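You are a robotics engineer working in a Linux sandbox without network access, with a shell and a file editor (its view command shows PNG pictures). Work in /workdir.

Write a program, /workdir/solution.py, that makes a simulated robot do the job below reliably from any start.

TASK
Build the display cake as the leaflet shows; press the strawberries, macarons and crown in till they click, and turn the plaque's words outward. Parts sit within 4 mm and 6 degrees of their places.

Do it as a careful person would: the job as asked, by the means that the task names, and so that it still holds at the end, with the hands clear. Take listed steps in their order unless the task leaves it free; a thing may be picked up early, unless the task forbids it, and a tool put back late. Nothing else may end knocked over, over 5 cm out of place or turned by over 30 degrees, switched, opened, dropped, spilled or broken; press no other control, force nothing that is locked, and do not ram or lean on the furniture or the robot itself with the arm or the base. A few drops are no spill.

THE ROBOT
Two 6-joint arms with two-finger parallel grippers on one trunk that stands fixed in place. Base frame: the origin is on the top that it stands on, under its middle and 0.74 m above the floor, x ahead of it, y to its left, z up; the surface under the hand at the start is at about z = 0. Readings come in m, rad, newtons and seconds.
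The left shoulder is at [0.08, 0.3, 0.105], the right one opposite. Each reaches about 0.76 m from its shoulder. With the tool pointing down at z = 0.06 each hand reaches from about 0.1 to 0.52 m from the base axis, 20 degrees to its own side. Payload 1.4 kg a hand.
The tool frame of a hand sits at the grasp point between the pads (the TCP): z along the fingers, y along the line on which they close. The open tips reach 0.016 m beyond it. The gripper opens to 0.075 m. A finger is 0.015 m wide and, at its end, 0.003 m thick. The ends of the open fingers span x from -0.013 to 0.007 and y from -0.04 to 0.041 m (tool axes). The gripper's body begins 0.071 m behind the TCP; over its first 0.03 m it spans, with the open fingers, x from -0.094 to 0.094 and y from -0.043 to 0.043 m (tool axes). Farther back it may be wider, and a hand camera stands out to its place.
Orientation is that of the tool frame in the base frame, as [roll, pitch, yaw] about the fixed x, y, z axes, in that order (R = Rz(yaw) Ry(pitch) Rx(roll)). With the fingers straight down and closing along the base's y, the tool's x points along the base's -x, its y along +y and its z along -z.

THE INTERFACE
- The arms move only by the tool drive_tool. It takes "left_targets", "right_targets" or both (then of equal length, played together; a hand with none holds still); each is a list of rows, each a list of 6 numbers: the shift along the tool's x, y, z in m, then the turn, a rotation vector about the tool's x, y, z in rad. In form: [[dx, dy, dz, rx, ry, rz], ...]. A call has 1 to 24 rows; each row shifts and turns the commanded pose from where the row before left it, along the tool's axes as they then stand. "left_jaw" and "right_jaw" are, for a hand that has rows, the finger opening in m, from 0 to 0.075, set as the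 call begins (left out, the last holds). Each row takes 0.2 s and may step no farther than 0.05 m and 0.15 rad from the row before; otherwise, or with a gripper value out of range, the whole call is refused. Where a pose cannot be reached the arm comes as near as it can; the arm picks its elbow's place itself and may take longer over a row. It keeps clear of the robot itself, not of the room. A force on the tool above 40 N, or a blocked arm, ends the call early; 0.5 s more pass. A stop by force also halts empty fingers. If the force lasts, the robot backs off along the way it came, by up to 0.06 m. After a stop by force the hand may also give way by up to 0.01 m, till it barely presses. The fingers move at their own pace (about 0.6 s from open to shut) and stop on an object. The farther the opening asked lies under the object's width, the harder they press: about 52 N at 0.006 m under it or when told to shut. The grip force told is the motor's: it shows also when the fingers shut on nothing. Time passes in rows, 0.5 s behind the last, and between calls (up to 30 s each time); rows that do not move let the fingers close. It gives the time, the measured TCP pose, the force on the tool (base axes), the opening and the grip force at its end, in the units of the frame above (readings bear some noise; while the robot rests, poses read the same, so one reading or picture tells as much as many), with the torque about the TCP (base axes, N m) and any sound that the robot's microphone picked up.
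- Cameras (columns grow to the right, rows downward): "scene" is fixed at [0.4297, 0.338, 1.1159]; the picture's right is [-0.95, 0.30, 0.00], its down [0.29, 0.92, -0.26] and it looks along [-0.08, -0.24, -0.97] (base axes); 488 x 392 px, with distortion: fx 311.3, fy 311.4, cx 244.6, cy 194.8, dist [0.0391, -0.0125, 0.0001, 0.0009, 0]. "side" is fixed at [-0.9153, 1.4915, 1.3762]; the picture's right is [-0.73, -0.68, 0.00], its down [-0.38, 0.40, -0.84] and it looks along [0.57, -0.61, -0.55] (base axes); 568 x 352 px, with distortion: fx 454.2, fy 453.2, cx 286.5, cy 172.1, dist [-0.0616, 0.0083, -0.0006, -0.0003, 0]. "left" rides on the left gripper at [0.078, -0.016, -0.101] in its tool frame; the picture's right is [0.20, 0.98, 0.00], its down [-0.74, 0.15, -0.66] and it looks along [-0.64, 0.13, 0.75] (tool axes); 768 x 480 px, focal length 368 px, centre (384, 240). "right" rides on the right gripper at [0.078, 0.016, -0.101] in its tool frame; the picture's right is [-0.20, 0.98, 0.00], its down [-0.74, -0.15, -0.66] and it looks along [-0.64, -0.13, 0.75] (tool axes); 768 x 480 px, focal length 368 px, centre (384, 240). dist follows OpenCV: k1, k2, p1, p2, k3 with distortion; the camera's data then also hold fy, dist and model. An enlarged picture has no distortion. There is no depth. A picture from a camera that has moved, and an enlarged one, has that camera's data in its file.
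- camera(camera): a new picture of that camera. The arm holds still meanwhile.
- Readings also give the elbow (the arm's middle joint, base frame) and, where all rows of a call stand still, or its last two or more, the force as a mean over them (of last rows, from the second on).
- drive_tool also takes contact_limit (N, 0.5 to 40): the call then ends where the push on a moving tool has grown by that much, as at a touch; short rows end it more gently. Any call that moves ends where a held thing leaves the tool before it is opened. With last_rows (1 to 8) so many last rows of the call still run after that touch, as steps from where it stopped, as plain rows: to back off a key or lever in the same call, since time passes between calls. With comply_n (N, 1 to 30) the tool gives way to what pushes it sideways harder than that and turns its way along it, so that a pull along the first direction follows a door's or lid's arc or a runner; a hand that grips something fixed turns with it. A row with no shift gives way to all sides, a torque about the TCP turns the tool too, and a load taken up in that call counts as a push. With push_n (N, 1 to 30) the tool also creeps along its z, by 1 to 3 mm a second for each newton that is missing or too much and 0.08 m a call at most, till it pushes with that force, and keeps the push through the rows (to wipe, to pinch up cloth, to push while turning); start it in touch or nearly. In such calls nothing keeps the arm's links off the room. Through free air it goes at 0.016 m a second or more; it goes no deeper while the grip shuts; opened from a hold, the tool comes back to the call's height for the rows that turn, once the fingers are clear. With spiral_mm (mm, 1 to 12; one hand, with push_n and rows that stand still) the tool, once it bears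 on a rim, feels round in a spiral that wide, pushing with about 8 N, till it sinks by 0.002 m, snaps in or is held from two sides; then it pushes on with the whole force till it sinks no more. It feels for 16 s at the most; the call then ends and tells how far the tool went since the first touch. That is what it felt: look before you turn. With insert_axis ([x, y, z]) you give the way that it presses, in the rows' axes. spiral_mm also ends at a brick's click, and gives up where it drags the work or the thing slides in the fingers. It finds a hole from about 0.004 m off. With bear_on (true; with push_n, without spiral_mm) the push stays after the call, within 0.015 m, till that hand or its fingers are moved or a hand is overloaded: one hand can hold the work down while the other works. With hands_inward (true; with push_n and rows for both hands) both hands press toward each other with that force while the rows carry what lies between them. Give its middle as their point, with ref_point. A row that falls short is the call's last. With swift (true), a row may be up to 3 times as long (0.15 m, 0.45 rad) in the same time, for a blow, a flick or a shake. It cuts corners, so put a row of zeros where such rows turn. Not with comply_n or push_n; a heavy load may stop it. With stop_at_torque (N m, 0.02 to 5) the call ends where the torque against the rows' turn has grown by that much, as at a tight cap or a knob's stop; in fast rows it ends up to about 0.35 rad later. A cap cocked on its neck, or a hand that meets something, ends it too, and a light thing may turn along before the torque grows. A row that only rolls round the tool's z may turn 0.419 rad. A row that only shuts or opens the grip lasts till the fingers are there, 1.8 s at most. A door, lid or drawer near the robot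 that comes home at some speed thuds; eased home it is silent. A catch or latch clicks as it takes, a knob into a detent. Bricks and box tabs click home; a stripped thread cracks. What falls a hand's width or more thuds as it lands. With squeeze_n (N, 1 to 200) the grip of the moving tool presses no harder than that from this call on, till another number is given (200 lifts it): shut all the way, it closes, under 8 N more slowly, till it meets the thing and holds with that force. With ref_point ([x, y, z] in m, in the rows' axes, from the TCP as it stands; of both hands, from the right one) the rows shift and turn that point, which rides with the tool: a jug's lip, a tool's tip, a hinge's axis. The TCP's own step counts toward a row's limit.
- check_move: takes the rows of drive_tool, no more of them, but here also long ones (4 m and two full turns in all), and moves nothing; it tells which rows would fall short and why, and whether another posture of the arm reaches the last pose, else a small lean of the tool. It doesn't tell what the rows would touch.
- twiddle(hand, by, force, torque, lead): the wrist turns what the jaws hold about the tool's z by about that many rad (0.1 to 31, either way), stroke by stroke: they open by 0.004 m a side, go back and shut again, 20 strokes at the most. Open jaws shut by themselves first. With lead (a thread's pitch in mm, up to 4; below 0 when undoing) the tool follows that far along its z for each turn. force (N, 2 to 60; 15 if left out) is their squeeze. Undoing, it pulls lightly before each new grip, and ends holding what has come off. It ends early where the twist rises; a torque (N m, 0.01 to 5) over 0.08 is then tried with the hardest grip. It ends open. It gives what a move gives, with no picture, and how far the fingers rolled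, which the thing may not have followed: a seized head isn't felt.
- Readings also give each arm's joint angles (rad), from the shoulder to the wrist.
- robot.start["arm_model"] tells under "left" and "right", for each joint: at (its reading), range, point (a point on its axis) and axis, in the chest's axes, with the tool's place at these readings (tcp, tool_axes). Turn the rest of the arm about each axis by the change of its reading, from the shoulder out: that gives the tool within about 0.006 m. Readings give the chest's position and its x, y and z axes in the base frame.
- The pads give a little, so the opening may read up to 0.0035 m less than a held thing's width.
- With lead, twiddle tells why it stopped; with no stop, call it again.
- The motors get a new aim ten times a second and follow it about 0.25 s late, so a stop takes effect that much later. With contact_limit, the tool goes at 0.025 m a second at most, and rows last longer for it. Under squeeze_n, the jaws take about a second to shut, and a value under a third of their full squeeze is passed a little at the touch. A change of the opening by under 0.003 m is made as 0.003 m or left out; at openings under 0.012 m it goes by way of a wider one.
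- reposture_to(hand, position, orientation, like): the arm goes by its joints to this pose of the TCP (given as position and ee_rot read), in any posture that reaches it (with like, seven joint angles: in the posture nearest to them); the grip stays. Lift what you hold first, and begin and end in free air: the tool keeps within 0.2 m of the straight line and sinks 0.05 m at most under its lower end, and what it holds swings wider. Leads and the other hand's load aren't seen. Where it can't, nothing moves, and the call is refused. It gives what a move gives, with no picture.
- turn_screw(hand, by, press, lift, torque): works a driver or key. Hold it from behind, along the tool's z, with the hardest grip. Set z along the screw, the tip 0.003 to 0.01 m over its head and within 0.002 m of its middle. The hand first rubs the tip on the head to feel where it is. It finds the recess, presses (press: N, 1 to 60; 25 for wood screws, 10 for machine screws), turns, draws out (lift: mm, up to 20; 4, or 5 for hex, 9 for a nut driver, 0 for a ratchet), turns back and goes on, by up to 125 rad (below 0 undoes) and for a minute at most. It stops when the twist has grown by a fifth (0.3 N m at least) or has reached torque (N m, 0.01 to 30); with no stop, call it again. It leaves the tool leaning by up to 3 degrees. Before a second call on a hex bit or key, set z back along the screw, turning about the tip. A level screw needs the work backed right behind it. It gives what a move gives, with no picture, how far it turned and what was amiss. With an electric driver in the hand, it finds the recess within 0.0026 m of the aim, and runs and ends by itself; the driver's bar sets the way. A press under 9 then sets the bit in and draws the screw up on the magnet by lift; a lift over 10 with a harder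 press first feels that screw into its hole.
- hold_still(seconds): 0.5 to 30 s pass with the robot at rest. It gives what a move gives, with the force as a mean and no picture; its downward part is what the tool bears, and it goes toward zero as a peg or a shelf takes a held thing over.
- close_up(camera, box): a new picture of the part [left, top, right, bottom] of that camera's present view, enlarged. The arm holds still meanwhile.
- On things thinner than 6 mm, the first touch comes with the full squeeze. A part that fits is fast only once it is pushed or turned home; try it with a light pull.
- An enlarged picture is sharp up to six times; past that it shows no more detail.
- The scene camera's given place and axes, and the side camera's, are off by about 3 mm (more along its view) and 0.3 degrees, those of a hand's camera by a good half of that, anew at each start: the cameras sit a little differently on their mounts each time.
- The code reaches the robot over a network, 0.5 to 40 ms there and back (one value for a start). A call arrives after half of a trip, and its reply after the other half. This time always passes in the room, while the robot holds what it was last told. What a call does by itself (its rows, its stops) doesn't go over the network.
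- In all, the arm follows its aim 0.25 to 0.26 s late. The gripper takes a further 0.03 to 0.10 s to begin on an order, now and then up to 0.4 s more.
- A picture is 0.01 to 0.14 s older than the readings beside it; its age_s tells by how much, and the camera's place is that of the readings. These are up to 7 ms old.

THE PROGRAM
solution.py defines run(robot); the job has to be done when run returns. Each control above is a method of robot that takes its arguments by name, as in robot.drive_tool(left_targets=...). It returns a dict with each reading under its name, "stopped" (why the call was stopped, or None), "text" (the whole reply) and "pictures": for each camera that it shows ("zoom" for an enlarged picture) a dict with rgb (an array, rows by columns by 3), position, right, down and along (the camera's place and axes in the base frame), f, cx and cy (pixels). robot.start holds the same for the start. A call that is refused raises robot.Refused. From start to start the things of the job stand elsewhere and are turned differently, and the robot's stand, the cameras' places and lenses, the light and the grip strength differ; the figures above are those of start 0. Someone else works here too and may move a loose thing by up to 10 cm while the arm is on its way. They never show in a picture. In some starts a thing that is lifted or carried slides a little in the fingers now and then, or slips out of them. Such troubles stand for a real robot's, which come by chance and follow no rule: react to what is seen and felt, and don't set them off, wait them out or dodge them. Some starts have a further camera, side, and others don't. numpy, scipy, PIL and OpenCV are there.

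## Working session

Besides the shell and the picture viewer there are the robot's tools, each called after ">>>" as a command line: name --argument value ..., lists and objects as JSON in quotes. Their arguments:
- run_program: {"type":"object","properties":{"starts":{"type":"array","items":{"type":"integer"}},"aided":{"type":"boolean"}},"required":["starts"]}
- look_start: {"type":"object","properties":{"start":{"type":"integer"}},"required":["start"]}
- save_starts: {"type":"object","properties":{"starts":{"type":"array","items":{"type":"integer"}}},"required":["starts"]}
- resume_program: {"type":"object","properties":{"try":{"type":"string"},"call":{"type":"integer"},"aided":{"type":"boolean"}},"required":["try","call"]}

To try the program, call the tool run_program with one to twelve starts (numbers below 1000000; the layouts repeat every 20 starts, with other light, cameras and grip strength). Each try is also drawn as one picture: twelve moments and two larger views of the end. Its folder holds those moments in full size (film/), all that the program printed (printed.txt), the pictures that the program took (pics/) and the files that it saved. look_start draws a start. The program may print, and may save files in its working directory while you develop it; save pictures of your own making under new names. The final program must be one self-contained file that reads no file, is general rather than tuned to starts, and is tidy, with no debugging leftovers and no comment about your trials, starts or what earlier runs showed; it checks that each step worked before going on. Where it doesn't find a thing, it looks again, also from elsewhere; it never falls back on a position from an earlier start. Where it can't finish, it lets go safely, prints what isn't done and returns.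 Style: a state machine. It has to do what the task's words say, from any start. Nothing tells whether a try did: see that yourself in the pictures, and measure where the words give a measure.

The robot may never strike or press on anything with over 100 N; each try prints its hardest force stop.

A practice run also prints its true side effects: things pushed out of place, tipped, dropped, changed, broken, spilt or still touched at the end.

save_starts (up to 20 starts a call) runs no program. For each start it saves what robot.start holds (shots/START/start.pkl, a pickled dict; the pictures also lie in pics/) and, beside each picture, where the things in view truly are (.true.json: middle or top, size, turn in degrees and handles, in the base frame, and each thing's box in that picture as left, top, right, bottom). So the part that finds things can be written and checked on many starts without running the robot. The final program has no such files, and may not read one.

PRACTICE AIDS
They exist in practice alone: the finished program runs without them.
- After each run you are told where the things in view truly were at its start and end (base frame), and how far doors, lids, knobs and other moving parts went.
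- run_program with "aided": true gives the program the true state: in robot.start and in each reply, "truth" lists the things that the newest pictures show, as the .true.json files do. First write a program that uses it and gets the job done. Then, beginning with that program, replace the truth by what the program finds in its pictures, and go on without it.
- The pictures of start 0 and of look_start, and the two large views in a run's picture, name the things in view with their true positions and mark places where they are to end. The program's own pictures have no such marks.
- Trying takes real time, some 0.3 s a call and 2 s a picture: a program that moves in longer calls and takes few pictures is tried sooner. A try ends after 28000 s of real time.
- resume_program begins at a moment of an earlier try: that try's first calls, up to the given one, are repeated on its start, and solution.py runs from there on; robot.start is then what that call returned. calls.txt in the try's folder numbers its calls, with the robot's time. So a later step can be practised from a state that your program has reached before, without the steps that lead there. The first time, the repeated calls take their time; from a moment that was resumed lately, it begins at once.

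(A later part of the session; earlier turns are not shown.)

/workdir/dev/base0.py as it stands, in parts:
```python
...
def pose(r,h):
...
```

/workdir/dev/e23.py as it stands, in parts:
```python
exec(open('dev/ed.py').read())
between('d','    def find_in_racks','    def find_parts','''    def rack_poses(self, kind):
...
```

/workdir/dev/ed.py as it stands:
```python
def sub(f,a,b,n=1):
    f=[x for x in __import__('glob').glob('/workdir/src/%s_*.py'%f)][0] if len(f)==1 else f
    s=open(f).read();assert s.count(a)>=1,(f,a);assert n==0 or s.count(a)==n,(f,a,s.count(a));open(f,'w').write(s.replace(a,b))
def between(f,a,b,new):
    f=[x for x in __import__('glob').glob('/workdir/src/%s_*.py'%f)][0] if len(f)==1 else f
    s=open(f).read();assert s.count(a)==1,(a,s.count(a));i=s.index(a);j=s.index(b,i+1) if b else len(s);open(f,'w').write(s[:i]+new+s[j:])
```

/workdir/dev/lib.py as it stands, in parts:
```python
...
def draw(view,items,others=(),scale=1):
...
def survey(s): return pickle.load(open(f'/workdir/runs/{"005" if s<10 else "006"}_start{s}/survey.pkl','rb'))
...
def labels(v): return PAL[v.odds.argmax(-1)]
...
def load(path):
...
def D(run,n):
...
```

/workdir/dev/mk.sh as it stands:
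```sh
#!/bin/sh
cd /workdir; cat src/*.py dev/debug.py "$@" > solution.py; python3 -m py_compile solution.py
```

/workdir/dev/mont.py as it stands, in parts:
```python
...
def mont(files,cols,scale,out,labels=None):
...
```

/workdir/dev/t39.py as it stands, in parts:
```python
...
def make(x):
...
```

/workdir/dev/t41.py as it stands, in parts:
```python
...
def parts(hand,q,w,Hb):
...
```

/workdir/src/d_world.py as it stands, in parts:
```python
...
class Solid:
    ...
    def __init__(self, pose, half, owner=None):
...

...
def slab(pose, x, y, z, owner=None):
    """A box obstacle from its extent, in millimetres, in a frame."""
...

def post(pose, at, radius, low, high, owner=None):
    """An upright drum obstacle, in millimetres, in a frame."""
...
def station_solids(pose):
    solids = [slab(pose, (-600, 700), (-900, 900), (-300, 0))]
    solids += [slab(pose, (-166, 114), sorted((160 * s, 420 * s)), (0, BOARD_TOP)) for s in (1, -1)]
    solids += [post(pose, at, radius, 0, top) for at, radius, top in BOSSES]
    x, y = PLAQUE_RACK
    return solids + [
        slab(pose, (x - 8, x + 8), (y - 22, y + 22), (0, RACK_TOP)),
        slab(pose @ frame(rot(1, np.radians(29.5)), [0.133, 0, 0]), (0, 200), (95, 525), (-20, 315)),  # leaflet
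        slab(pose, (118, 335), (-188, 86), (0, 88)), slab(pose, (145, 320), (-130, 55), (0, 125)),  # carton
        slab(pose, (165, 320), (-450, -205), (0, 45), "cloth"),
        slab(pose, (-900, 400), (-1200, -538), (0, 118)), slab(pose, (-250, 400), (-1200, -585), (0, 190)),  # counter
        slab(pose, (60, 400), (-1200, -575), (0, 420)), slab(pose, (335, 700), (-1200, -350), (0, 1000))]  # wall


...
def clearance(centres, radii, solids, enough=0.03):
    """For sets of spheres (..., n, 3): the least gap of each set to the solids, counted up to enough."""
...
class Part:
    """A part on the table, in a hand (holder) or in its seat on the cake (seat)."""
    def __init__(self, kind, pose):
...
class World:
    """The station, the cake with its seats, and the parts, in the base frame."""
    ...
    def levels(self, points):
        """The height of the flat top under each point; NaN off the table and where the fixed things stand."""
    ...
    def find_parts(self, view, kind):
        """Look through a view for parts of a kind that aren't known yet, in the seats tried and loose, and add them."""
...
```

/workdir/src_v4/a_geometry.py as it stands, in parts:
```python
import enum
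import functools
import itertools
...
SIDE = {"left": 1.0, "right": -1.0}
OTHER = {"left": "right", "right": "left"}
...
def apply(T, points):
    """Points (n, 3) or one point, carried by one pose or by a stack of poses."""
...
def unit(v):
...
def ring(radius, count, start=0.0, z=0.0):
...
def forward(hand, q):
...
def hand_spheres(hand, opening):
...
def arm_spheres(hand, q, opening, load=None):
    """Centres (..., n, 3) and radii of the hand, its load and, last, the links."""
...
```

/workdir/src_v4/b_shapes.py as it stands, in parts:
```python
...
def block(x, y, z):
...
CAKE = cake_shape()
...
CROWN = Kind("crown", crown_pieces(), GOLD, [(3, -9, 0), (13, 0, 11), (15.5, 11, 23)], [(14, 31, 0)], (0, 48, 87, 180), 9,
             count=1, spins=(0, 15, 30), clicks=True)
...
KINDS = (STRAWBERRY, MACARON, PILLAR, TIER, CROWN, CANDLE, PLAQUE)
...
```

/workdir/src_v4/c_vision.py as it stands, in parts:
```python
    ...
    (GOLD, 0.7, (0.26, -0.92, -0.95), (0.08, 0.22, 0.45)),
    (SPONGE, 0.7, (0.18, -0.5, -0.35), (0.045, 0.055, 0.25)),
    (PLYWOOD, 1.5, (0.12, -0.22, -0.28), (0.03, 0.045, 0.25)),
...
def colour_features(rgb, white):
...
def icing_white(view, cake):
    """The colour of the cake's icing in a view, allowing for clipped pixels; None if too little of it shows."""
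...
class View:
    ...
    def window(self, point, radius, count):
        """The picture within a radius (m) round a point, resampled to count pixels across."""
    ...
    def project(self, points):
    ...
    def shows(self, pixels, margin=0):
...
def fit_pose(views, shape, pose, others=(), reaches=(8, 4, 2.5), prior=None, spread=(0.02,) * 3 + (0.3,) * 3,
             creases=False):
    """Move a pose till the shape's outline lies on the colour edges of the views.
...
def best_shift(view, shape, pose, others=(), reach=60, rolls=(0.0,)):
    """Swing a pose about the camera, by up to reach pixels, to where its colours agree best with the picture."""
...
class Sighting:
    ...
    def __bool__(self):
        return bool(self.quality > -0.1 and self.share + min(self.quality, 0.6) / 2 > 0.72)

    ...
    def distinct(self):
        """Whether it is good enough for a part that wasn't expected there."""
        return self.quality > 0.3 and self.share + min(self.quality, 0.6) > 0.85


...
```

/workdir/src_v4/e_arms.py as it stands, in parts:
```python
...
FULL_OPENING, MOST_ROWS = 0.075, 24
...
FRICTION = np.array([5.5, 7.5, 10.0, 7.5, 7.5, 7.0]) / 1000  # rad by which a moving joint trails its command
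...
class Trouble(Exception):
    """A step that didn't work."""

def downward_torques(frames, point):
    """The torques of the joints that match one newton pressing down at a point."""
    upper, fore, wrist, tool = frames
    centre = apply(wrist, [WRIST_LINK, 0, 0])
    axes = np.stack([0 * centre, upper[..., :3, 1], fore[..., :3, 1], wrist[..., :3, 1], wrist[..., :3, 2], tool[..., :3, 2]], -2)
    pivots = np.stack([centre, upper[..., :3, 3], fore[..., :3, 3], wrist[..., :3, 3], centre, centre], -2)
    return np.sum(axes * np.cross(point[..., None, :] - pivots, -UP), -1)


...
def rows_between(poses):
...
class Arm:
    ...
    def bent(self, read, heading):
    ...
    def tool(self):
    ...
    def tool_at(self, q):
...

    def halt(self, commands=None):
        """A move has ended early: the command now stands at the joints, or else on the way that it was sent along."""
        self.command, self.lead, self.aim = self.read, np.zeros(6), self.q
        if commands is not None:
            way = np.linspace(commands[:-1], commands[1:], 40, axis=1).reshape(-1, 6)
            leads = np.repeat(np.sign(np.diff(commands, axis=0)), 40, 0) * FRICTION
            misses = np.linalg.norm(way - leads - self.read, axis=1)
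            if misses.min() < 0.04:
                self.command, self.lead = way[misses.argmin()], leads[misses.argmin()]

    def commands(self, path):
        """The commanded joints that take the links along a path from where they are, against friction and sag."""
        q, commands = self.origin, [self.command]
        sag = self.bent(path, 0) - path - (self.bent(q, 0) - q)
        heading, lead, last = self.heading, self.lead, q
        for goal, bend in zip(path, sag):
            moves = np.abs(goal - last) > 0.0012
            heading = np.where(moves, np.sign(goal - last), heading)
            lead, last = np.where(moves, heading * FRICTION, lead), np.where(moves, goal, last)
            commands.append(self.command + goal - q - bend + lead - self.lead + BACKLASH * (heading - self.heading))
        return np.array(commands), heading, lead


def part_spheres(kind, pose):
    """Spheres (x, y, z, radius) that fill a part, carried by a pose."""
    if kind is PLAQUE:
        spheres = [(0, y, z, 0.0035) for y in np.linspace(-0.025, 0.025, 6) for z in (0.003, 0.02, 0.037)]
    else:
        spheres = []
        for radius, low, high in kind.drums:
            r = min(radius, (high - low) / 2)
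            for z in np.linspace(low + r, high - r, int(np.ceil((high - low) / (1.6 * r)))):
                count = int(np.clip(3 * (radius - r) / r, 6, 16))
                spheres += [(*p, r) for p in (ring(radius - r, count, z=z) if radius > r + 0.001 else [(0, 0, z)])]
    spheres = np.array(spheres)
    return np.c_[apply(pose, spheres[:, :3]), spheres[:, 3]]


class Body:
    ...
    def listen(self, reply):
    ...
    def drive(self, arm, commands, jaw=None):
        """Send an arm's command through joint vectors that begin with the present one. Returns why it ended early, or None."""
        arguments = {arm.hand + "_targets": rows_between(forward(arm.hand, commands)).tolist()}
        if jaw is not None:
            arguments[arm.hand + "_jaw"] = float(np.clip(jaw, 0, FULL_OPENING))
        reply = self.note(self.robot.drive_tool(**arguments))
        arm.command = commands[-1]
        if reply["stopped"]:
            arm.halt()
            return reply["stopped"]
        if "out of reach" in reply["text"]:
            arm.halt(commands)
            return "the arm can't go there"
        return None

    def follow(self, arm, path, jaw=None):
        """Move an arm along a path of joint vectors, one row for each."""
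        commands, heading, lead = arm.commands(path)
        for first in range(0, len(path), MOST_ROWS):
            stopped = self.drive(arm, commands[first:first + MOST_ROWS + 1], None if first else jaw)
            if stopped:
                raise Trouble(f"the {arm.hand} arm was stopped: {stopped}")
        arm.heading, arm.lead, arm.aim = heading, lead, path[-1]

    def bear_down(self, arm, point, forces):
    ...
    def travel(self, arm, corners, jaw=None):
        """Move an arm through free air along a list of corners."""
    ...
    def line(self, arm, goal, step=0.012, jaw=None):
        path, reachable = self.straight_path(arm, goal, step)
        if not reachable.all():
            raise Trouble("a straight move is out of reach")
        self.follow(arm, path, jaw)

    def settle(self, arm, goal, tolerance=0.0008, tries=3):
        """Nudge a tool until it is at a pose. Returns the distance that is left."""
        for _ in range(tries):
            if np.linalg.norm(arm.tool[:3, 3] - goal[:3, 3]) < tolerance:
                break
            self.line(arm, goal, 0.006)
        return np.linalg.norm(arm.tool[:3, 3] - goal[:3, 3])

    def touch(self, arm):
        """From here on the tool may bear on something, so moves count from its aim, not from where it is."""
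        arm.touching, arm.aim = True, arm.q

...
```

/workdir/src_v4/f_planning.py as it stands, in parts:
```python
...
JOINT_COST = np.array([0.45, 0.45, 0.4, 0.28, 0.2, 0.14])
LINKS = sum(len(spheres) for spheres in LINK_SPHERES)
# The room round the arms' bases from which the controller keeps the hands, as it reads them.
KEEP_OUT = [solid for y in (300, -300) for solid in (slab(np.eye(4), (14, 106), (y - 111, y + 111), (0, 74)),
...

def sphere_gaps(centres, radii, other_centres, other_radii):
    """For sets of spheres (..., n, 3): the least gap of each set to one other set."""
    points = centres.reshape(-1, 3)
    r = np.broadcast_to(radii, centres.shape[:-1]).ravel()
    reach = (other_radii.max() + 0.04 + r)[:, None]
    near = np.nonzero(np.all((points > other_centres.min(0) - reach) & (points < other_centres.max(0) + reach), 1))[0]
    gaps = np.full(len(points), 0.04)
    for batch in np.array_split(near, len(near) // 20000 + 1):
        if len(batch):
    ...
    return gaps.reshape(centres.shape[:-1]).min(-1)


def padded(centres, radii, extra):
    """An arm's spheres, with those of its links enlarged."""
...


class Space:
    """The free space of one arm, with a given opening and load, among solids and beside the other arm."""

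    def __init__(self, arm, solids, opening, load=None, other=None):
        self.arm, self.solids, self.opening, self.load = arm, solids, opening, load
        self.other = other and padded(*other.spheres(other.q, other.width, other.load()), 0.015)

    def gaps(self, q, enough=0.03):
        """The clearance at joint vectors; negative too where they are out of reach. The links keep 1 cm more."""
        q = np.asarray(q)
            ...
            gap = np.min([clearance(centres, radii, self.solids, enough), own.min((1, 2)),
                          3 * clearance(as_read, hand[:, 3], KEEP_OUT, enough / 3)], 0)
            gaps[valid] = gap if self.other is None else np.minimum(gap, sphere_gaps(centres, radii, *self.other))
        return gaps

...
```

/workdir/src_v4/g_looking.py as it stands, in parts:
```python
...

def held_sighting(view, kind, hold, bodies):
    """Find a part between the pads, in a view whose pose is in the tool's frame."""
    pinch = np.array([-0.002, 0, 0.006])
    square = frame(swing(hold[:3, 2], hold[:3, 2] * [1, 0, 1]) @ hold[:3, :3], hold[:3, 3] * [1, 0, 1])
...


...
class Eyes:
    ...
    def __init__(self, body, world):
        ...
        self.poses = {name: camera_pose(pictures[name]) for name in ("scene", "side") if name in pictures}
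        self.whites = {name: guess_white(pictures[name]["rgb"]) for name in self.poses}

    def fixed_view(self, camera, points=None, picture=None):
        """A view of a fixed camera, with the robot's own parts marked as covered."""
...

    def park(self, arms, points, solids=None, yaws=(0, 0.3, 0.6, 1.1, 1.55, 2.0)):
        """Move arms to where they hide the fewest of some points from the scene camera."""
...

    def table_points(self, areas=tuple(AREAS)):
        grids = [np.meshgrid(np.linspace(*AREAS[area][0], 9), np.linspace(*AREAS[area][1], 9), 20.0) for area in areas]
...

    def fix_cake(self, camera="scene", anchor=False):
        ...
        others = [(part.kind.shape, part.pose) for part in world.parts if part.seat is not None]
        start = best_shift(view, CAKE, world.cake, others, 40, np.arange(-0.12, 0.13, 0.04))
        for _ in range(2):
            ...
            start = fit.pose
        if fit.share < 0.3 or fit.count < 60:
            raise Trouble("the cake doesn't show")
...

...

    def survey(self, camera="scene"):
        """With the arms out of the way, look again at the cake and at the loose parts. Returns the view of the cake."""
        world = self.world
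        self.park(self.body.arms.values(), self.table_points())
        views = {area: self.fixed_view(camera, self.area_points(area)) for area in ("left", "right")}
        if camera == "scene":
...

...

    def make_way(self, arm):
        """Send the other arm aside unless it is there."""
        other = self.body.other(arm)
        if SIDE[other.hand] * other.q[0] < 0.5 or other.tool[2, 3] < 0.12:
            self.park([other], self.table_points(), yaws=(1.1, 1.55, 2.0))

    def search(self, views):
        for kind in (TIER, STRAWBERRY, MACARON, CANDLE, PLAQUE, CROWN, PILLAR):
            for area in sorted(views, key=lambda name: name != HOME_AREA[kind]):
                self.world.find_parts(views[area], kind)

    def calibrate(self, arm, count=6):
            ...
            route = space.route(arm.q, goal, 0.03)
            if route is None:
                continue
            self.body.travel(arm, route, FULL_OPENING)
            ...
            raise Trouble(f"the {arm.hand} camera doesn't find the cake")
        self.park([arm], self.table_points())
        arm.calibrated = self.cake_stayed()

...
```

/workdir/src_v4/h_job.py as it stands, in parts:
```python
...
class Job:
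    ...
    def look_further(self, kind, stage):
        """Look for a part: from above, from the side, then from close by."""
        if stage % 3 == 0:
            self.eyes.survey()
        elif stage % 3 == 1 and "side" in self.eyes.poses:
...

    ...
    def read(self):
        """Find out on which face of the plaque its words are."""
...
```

```bash
cd /workdir && dev/mk.sh; cat > dev/t48.py <<'EOF'
exec(open('dev/lib.py').read())
import re
B=[];OK=[]
for f in('014_start0','016_start4'):
  for hand,path,oq,w,ow,text in pickle.load(open('runs/%s/self.pkl'%f,'rb')):
    m=re.search(r'\(row (\d+): ([^;]*); short by ([\d.]+) m',text)
    if m and 'body' in m.group(2): B.append((hand,path[int(m.group(1))],w,oq,f));OK.append((hand,path[int(m.group(1))-1],w,oq,f))
    elif not m: OK.append((hand,path[-1],w,oq,f))
def prep(L):
    C=[];Rr=[];Y=[]
    for hand,q,w,oq,f in L:
        h=hand_spheres(hand,w);c=apply(forward(hand,q),h[:,:3]);s=np.sign(c[0,1]);own=s==SIDE[hand]
        C.append((c-[0.06,0.3*s,0])*1000);Rr.append(h[:,3]*1000);Y.append(q[0] if own else oq[0])
    C=np.array(C);keep=np.hypot(C[:,0,0],C[:,0,1])<200
    return C[keep],np.array(Rr)[keep],np.array(Y)[keep],np.array([l[4][2]=='6' for l in L])[keep]
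b,o=prep(B),prep(OK);print(len(b[0]),b[3].sum(),len(o[0]))
def sd(d): return np.linalg.norm(np.maximum(d,0),axis=-1)+np.minimum(d.max(-1),0)
def G(x,D):
    C,R,Y,_=D
    g1=sd(np.stack([np.abs(C[...,0])-x[0],np.abs(C[...,1])-x[1],C[...,2]-x[2]],-1))-x[3]
    g2=sd(np.stack([np.hypot(C[...,0],C[...,1])-x[4],np.maximum(x[5]-C[...,2],C[...,2]-x[6])],-1))-x[3]
    return (np.minimum(g1,g2)-R).min(1)
def res(x): return np.r_[np.maximum(G(x,b),0),np.maximum(-G(x,o),0),0.02*(x-x0)]
x0=np.array([36,100,60,8,50,60,140.]);r=least_squares(res,x0,loss='soft_l1',f_scale=2,diff_step=0.02);x=r.x;print(x.round(1))
for xx in (x,np.array([46,111,74,0,68,0,158])):
  for k in(0,1): print('fail',np.percentile(G(xx,b)[b[3]==k],[10,50,80,90,97,100]).round(1),'ok',np.percentile(G(xx,o)[o[3]==k],[0,3,10,20,50]).round(1))
import matplotlib;matplotlib.use('Agg');import matplotlib.pyplot as plt
plt.figure(figsize=(8,10))
for D,col in((o,'g'),(b,'r')):
    C=D[0][D[3]];R=D[1][D[3]];d=sd(np.stack([np.abs(C[...,0])-36,np.abs(C[...,1])-100,C[...,2]-60],-1))-R;P=C[np.arange(len(C)),d.argmin(1)];plt.plot(P[:,0]-R[np.arange(len(C)),d.argmin(1)],P[:,1],col+'.')
plt.axis('equal');plt.savefig('view/a.png',dpi=60)
EOF
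python3 dev/t48.py
```

```text
297 126 735
[ 14.1  85.8  53.2  19.3  40.6  84.4 118.6]
fail [-10.3  -2.5   2.    4.9   7.5  22.3] ok [-23.9 -10.5  -5.   -1.3   5. ]
fail [-2.2  1.6  3.9  5.4  6.7 80.3] ok [-13.8  -6.8  -1.5   1.4   5.4]
fail [-23.8 -15.5  -9.3  -6.9  -1.8  12.3] ok [-36.4 -27.2 -20.9 -16.3  -8.1]
fail [-14.3  -8.9  -6.   -5.2  -2.5  67.6] ok [-21.8 -18.5 -14.9 -11.9  -6.5]Traceback (most recent call last):
  File "/workdir/dev/t48.py", line 27, in <module>
    import matplotlib;matplotlib.use('Agg');import matplotlib.pyplot as plt
    ^^^^^^^^^^^^^^^^^
ModuleNotFoundError: No module named 'matplotlib'
```

```bash
cd /workdir && cat > dev/t49.py <<'EOF'
import sys;a=sys.argv[1:];sys.argv.append('x')
exec(open('dev/t14.py').read())
ims=[]
for s in (8,18,1,12,7,0):
    v=views[s]['R'];w=v.window(apply(ST[s],[0.19,-0.29,0.02]),0.17,560);im=draw(w,[])
    for b in (block((118,335),(-188,86),(0,88)),block((165,320),(-450,-205),(0,45))):
        p=w.project(apply(ST[s],b/1000)).astype(int)
        for i in range(8):
            for k in(1,2,4):
                if not i&k: cv2.line(im,tuple(p[i].tolist()),tuple(p[i|k].tolist()),(0,255,0),1)
    ims.append(im)
mont(ims,3,1,'view/a.png')
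EOF
python3 dev/t49.py
```

```text
(no output)
```

View /workdir/view/a.png

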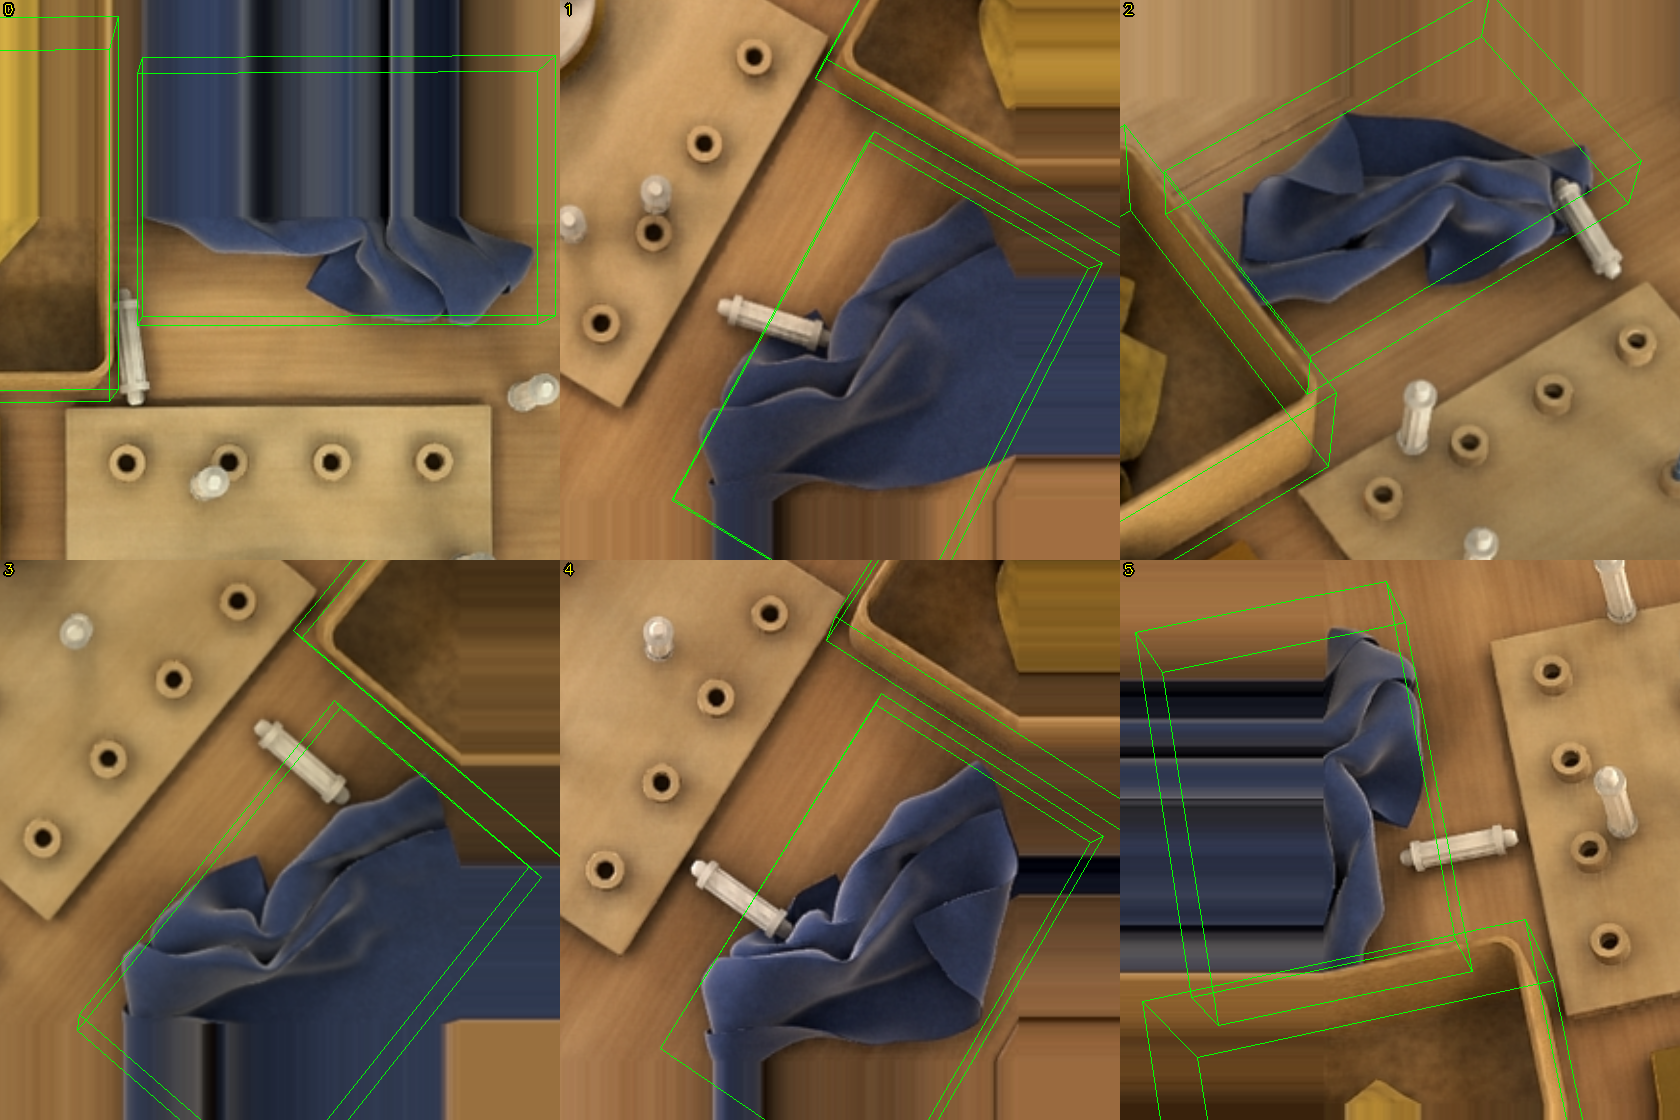

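```bash
cd /workdir && cat > dev/t50.py <<'EOF'
exec(open('dev/lib.py').read())
d=D('15_9',2);v=d['view'];w=World();w.station=d['station'];w.cake=d['bodies'][0][1];KS={id(k.shape):k for k in KINDS}
w.parts=[Part(KS[id(s)],T) for s,T in d['bodies'] if id(s) in KS]
ims=[];_r=recognise
def recognise(view,kind,poses,*a,**k):
    s=_r(view,kind,poses,*a,**k);c=apply(s.pose,kind.shape.centre);print(len(poses),(c*1000).round(),s.share,s.quality,s.pose[2,2]);W=view.window(c,0.04,300);ims.extend([draw(W,[(kind.shape,s.pose)]),labels(W)]);return s
w.find_parts(v,CROWN)
import json
Z=sorted(glob.glob('runs/015_start9/pics/*_zoom.png'))[3];print(Z);ims=ims[:4]+[cv2.resize(cv2.imread(Z),(373,300))]
mont(ims,5,1,'view/a.png')
EOF
python3 dev/t50.py
```

```text
40 [191. 232.  25.] 0.8803000467665055 0.286369201114935 0.9997958803045958
40 [249. 332.  24.] 0.5273891772247022 -0.6827460808504207 0.6665878895524749
runs/015_start9/pics/037_zoom.png
```

View /workdir/view/a.png

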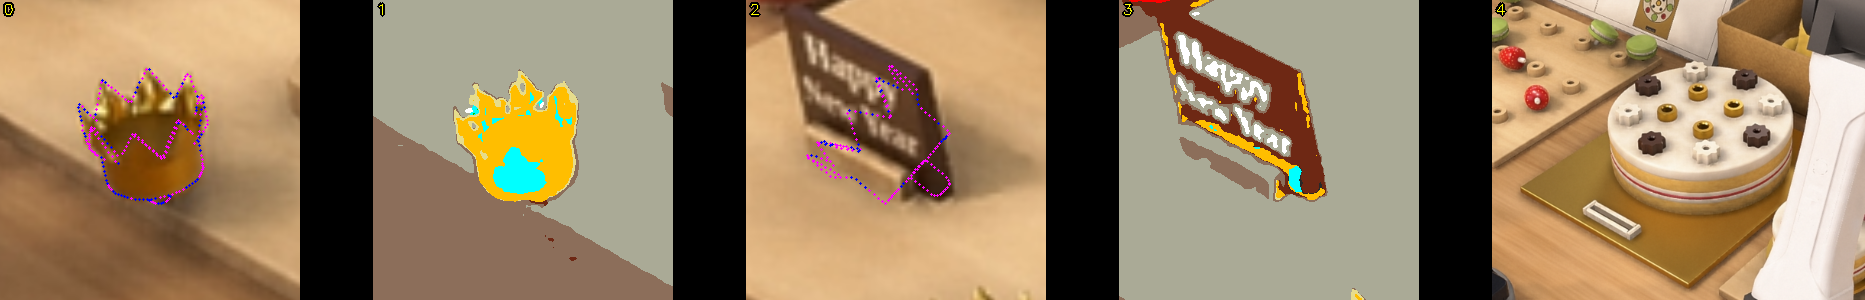

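```bash
cd /workdir && python3 - <<'EOF'
exec(open('dev/lib.py').read())
d=D('15_9',2);v=d['view'];W=v.window(np.array([.191,.232,.025]),0.04,300);print(colour_features(W.rgb[150:190:10,150],v.white))
d=D('15_0',39);v=d['view'];print(colour_features(v.rgb[180:280:20,400],v.white))
d=D('15_0',79);v=d['view'];print(colour_features(v.rgb[80:280:40,425],v.white))
EOF
cat > dev/e24.py <<'EOF'
exec(open('dev/ed.py').read())
# keep-out and check_move
between('f','# The room round the arms','def sphere_gaps(','''# The controller keeps the hands, as it reads them, about a margin away from these cores of the arms' bases.
KEEP_OUT = [solid for y in (300, -300) for solid in (slab(np.eye(4), (46, 74), (y - 86, y + 86), (0, 53)),
                                                     post(np.eye(4), (60, y), 41, 84, 119))]
KEEP_OUT_MARGIN = 0.017


''')
sub('f','3 * clearance(as_read, hand[:, 3], KEEP_OUT, enough / 3)','clearance(as_read, hand[:, 3] + KEEP_OUT_MARGIN, KEEP_OUT, enough)')
sub('e','''            stopped = self.drive(arm, commands[first:first + MOST_ROWS + 1], None if first else jaw)
''','''            chunk = commands[first:first + MOST_ROWS + 1]
            if "short by" in self.listen(self.robot.check_move(**arm.targets(chunk)))["text"]:
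                raise Barred(f"the {arm.hand} arm may not go there")
            stopped = self.drive(arm, chunk, None if first else jaw)
''')
sub('e','''        arguments = {arm.hand + "_targets": rows_between(forward(arm.hand, commands)).tolist()}
''','''        arguments = arm.targets(commands)
''')
sub('e','''    def halt(self''','''    def targets(self, commands):
        return {self.hand + "_targets": rows_between(forward(self.hand, commands)).tolist()}

    def halt(self''')
sub('e','''        commands, heading, lead = arm.commands(path)
        for first in range(0, len(path), MOST_ROWS):
            chunk = commands[first:first + MOST_ROWS + 1]
''','''        commands, headings, leads = arm.commands(path)
        for first in range(0, len(path), MOST_ROWS):
            last = min(first + MOST_ROWS, len(path)) - 1
            chunk = commands[first:last + 2]
''')
sub('e','''        arm.heading, arm.lead, arm.aim = heading, lead, path[-1]
''','''            arm.heading, arm.lead, arm.aim = headings[last], leads[last], path[last]
''')
between('e','    def commands(self, path):','def part_spheres','''    def commands(self, path):
        """The commanded joints that take the links along a path from where they are, against friction and sag.

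        Returns them, beginning with the present one, and the joints' headings and leads at each step of the path.
        """
        q = last = self.origin
        headings, leads = [self.heading], [self.lead]
        for goal in path:
            moves = np.abs(goal - last) > 0.0012
            headings.append(np.where(moves, np.sign(goal - last), headings[-1]))
            leads.append(np.where(moves, headings[-1] * FRICTION, leads[-1]))
            last = np.where(moves, goal, last)
        path = np.vstack([q, path])
        wanted = 2 * path - self.bent(path, np.array(headings)) + leads
        return self.command + wanted - wanted[0], headings[1:], leads[1:]


''')
sub('e','''def downward_torques''','''class Barred(Trouble):
    """A move that the arm's controller wouldn't make."""


def downward_torques''')
between('e','    def settle(self','    def touch(self','''    def settle(self, arm, goal, tolerance=0.0008, tries=3):
        """Nudge a tool until it is at a pose, or as near as it may come."""
        with contextlib.suppress(Barred):
            for _ in range(tries):
                if np.linalg.norm(arm.tool[:3, 3] - goal[:3, 3]) > tolerance:
                    self.line(arm, goal, 0.006)

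''')
sub('e','raise Trouble("a straight move is out of reach")','raise Barred("a straight move is out of reach")')
sub('a','import enum\n','import contextlib\nimport enum\n')
# the other arm
sub('f','''    def __init__(self, arm, solids, opening, load=None, other=None):
        self.arm, self.solids, self.opening, self.load = arm, solids, opening, load
        self.other = other and padded(*other.spheres(other.q, other.width, other.load()), 0.015)
''','''    def __init__(self, arm, solids, opening, load=None, other=None):
        self.arm, self.solids, self.opening, self.load = arm, solids, opening, load
        hand = OTHER[arm.hand]
        spheres = other.spheres(other.q, other.width, other.load()) if other else arm_spheres(hand, aside(hand), FULL_OPENING)
        self.other = padded(*spheres, 0.015)
''')
sub('f','''    """The free space of one arm, with a given opening and load, among solids and beside the other arm."""''',
'''    """The free space of one arm, with a given opening and load, among solids.

    The other arm counts as it stands if it is given, else as standing aside.
    """''')
sub('f','gaps[valid] = gap if self.other is None else np.minimum(gap, sphere_gaps(centres, radii, *self.other))','gaps[valid] = np.minimum(gap, sphere_gaps(centres, radii, *self.other))')
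sub('f','''def padded(''','''def aside(hand, yaw=1.4):
    """A posture in which an arm leaves the table to the other one."""
    return np.array([yaw * SIDE[hand], -0.3, 1.6, 0.9, 0, 0])


def padded(''')
between('g','FOLDS = ','\n\ndef held_sighting','''PARKING = np.array(list(itertools.product(np.arange(-0.4, 2.1, 0.4), (-0.9, -0.3, 0.2, 0.7), (0.7, 1.2, 1.7, 1.9), (0.2, 1.0), [0], [0])))
''')
between('g','    def park(self','    def table_points','''    def move_to_any(self, arm, goals, solids=None):
        """Move an arm to the first of some joint vectors to which there is a way. Returns whether there was one."""
        space = Space(arm, solids or self.world.solids(), arm.width, arm.load(), self.body.other(arm))
        for goal in goals:
            route = space.route(arm.q, goal, 0.03)
            if route:
                self.body.travel(arm, route)
                return True
        return False

    def park(self, arms, points, solids=None):
        """Move arms to where they hide the fewest of some points from the scene camera; a loaded one stays low."""
        eye = self.poses["scene"][:3, 3]
        rays, solids = unit(points - eye), solids or self.world.solids()
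        for arm in arms:
            q = PARKING * [SIDE[arm.hand], 1, 1, 1, 1, 1]
            free = Space(arm, solids, FULL_OPENING, arm.load(), self.body.other(arm)).gaps(q, 0.06) > 0.035
            if arm.part:
                places = arm.tool_at(q)[:, :3, 3]
                free &= (places[:, 2] < 0.25) & (self.world.levels(places[:, None] + ring(0.05, 4)) < 0.02).all(1)
            q = np.vstack([arm.q, q[free]])
            centres, radii = arm.spheres(q, arm.width, arm.load())
            along = (centres - eye) @ rays.T
            hidden = np.any(np.sum((centres - eye) ** 2, -1)[..., None] - along ** 2 < (radii[:, None] + 0.015) ** 2, 1)
            cost = hidden.mean(1) + 0.03 * np.linalg.norm((q - arm.q) * JOINT_COST, axis=1)
            self.move_to_any(arm, [q[i] for i in np.argsort(cost)[:4] if cost[i] < cost[0] - 0.005], solids)

''')
between('g','    def make_way(self','    def search(self','''    def make_way(self, arm):
        """Send the other arm aside unless it is there."""
        other = self.body.other(arm)
        goals = np.array([aside(other.hand, yaw) for yaw in (1.4, 1.8, 1.0)])
        goals = goals[Space(other, self.world.solids(), FULL_OPENING, other.load(), arm).gaps(goals) > 0.02]
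        if not np.any(np.abs(goals - other.q).max(1) < 0.1):
            self.move_to_any(other, goals)

''')
between('g','        start = best_shift(view, CAKE, world.cake, others, 40','        if fit.share < 0.3 or','''        starts = [world.cake, best_shift(view, CAKE, world.cake, others, 40, np.arange(-0.12, 0.13, 0.04))]
        spread = (0.05, 0.05, 0.01 if anchor else 0.0005, 0.003, 0.003, 0.2)
        for _ in range(2):
            fit = max((fit_pose([view], CAKE, start, others, (8, 5, 3, 2.5), world.cake, spread) for start in starts),
                      key=lambda fit: fit.share)
            white = icing_white(view, fit.pose) if anchor and fit.share > 0.3 else None
            if white is not None:
                view.white = self.whites[camera] = white
            starts = [fit.pose]
''')
sub('g','''        self.park([arm], self.table_points())
        arm.calibrated''','''        self.park(self.body.arms.values(), self.table_points(["middle"]))
        arm.calibrated''')
sub('g','''    def survey(self, camera="scene"):
        """With the arms out of the way, look again at the cake and at the loose parts. Returns the view of the cake."""
        world = self.world
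        self.park(self.body.arms.values(), self.table_points())
''','''    def survey(self, camera="scene", behind=False):
        """With the arms out of the way, look again at the cake and at the loose parts. Returns the view of the cake.

        With behind, the arms move off what they hid in the last survey.
        """
        world = self.world
        self.park(self.body.arms.values(), np.vstack([self.table_points()] + [self.unseen] * 8 * behind))
''')
sub('g','''    def search(self, views):
''','''    def search(self, views):
        points = {area: self.table_points([area]) for area in views}
        self.unseen = np.vstack([points[area][~view.shows(view.project(points[area]))] for area, view in views.items()])
''')
sub('g','''for name in self.poses}
''','''for name in self.poses}
        self.unseen = np.zeros((0, 3))
''')
sub('h','''        if stage % 3 == 0:
            self.eyes.survey()''','''        if stage % 3 == 0:
            self.eyes.survey(behind=True)''')
sub('h','''        if route is None:
            raise Trouble(f"no free way''','''        if route is None or space.gaps(q) < -0.004:
            raise Trouble(f"no free way''')
# solids
between('d','        slab(pose, (118, 335), (-188, 86)','        slab(pose, (-900, 400)','''        slab(pose, (132, 335), (-186, 85), (0, 88)), slab(pose, (118, 335), (-172, 71), (0, 88)),  # carton
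        post(pose, (132, -172), 14, 0, 88), post(pose, (132, 71), 14, 0, 88), slab(pose, (145, 320), (-130, 55), (0, 125)),
        slab(pose, (210, 320), (-450, -205), (0, 45)), slab(pose, (168, 210), (-445, -345), (0, 28), "cloth"),
        slab(pose, (178, 210), (-345, -305), (0, 8), "cloth"),
''')
sub('c','''    (SPONGE, 0.7''','''    (GOLD, 0.4, (0.45, -1.3, -1.15), (0.1, 0.3, 0.4)),
    (SPONGE, 0.7''')
sub('c','''        return self.quality > 0.3 and self.share + min(self.quality, 0.6) > 0.85''','''        return self.quality > (0.3 if self.share < 0.8 else 0.1) and self.share + min(self.quality, 0.6) > 0.85''')
sub('c','''        return bool(self.quality > -0.1 and self.share + min(self.quality, 0.6) / 2 > 0.72)''','''        return bool(self.quality > (-0.1 if self.share < 0.85 else -0.4) and self.share + min(self.quality, 0.6) / 2 > 0.72)''')
EOF
python3 dev/e24.py
```

```text
[[ 0.3907 -1.2596 -1.2204]
 [ 0.4807 -1.714  -1.4283]
 [ 0.4715 -1.7038 -1.3257]
 [ 0.4801 -2.0534 -1.463 ]]
[[ 0.4382 -1.7868 -1.1837]
 [ 0.4458 -1.9032 -1.2382]
 [ 0.4275 -1.7257 -1.1669]
 [ 0.4167 -1.6681 -1.1513]
 [ 0.4536 -1.9594 -1.273 ]]
[[ 0.3369 -0.6036 -1.7324]
 [ 0.3597 -0.63   -1.7563]
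 [ 0.3683 -0.5576 -1.7526]
 [ 0.3292 -0.3366 -1.6238]
 [ 0.343  -0.3587 -1.8468]]
```

```bash
cd /workdir && wc -l src/*.py && ls dev runs
```

```text
   220 src/a_geometry.py
   215 src/b_shapes.py
   490 src/c_vision.py
   262 src/d_world.py
   333 src/e_arms.py
   391 src/f_planning.py
   312 src/g_looking.py
   364 src/h_job.py
  2587 total
dev:
armdata.pkl
base0.py
bot.py
cakefits.pkl
collect1.py
collect2.py
debug.py
e20.py
e21.py
e22.py
e23.py
e24.py
ed.py
exp1.py
exp2.py
k0.py
lib.py
mk.sh
mont.py
pixels.pkl
scenefix.pkl
show.py
skip.py
stations.pkl
sum.py
t1.py
t10.py
t11.py
t12.py
t13.py
t14.py
t15.py
t16.py
t17.py
t18.py
t19.py
t2.py
t20.py
t21.py
t22.py
t23.py
t24.py
t25.py
t26.py
t27.py
t28.py
t29.py
t3.py
t30.py
t31.py
t32.py
t33.py
t34.py
t35.py
t36.py
t37.py
t38.py
t39.py
t4.py
t40.py
t41.py
t42.py
t43.py
t44.py
t45.py
t46.py
t47.py
t48.py
t49.py
t5.py
t50.py
t6.py
t7.py
t8.py
t9.py
worlds.pkl
x_self.py
x_self2.py

runs:
002_start8
003_start8
004_start8
005_start0
005_start1
005_start2
005_start3
005_start4
005_start5
005_start6
005_start7
005_start8
005_start9
006_start10
006_start11
006_start12
006_start13
006_start14
006_start15
006_start16
006_start17
006_start18
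006_start19
007_start0
007_start4
007_start8
008_start8
009_start12
009_start18
010_start0
011_start0
012_start0
013_start0
013_start11
013_start15
013_start6
014_start0
015_start0
015_start1
015_start11
015_start9
016_start4
```

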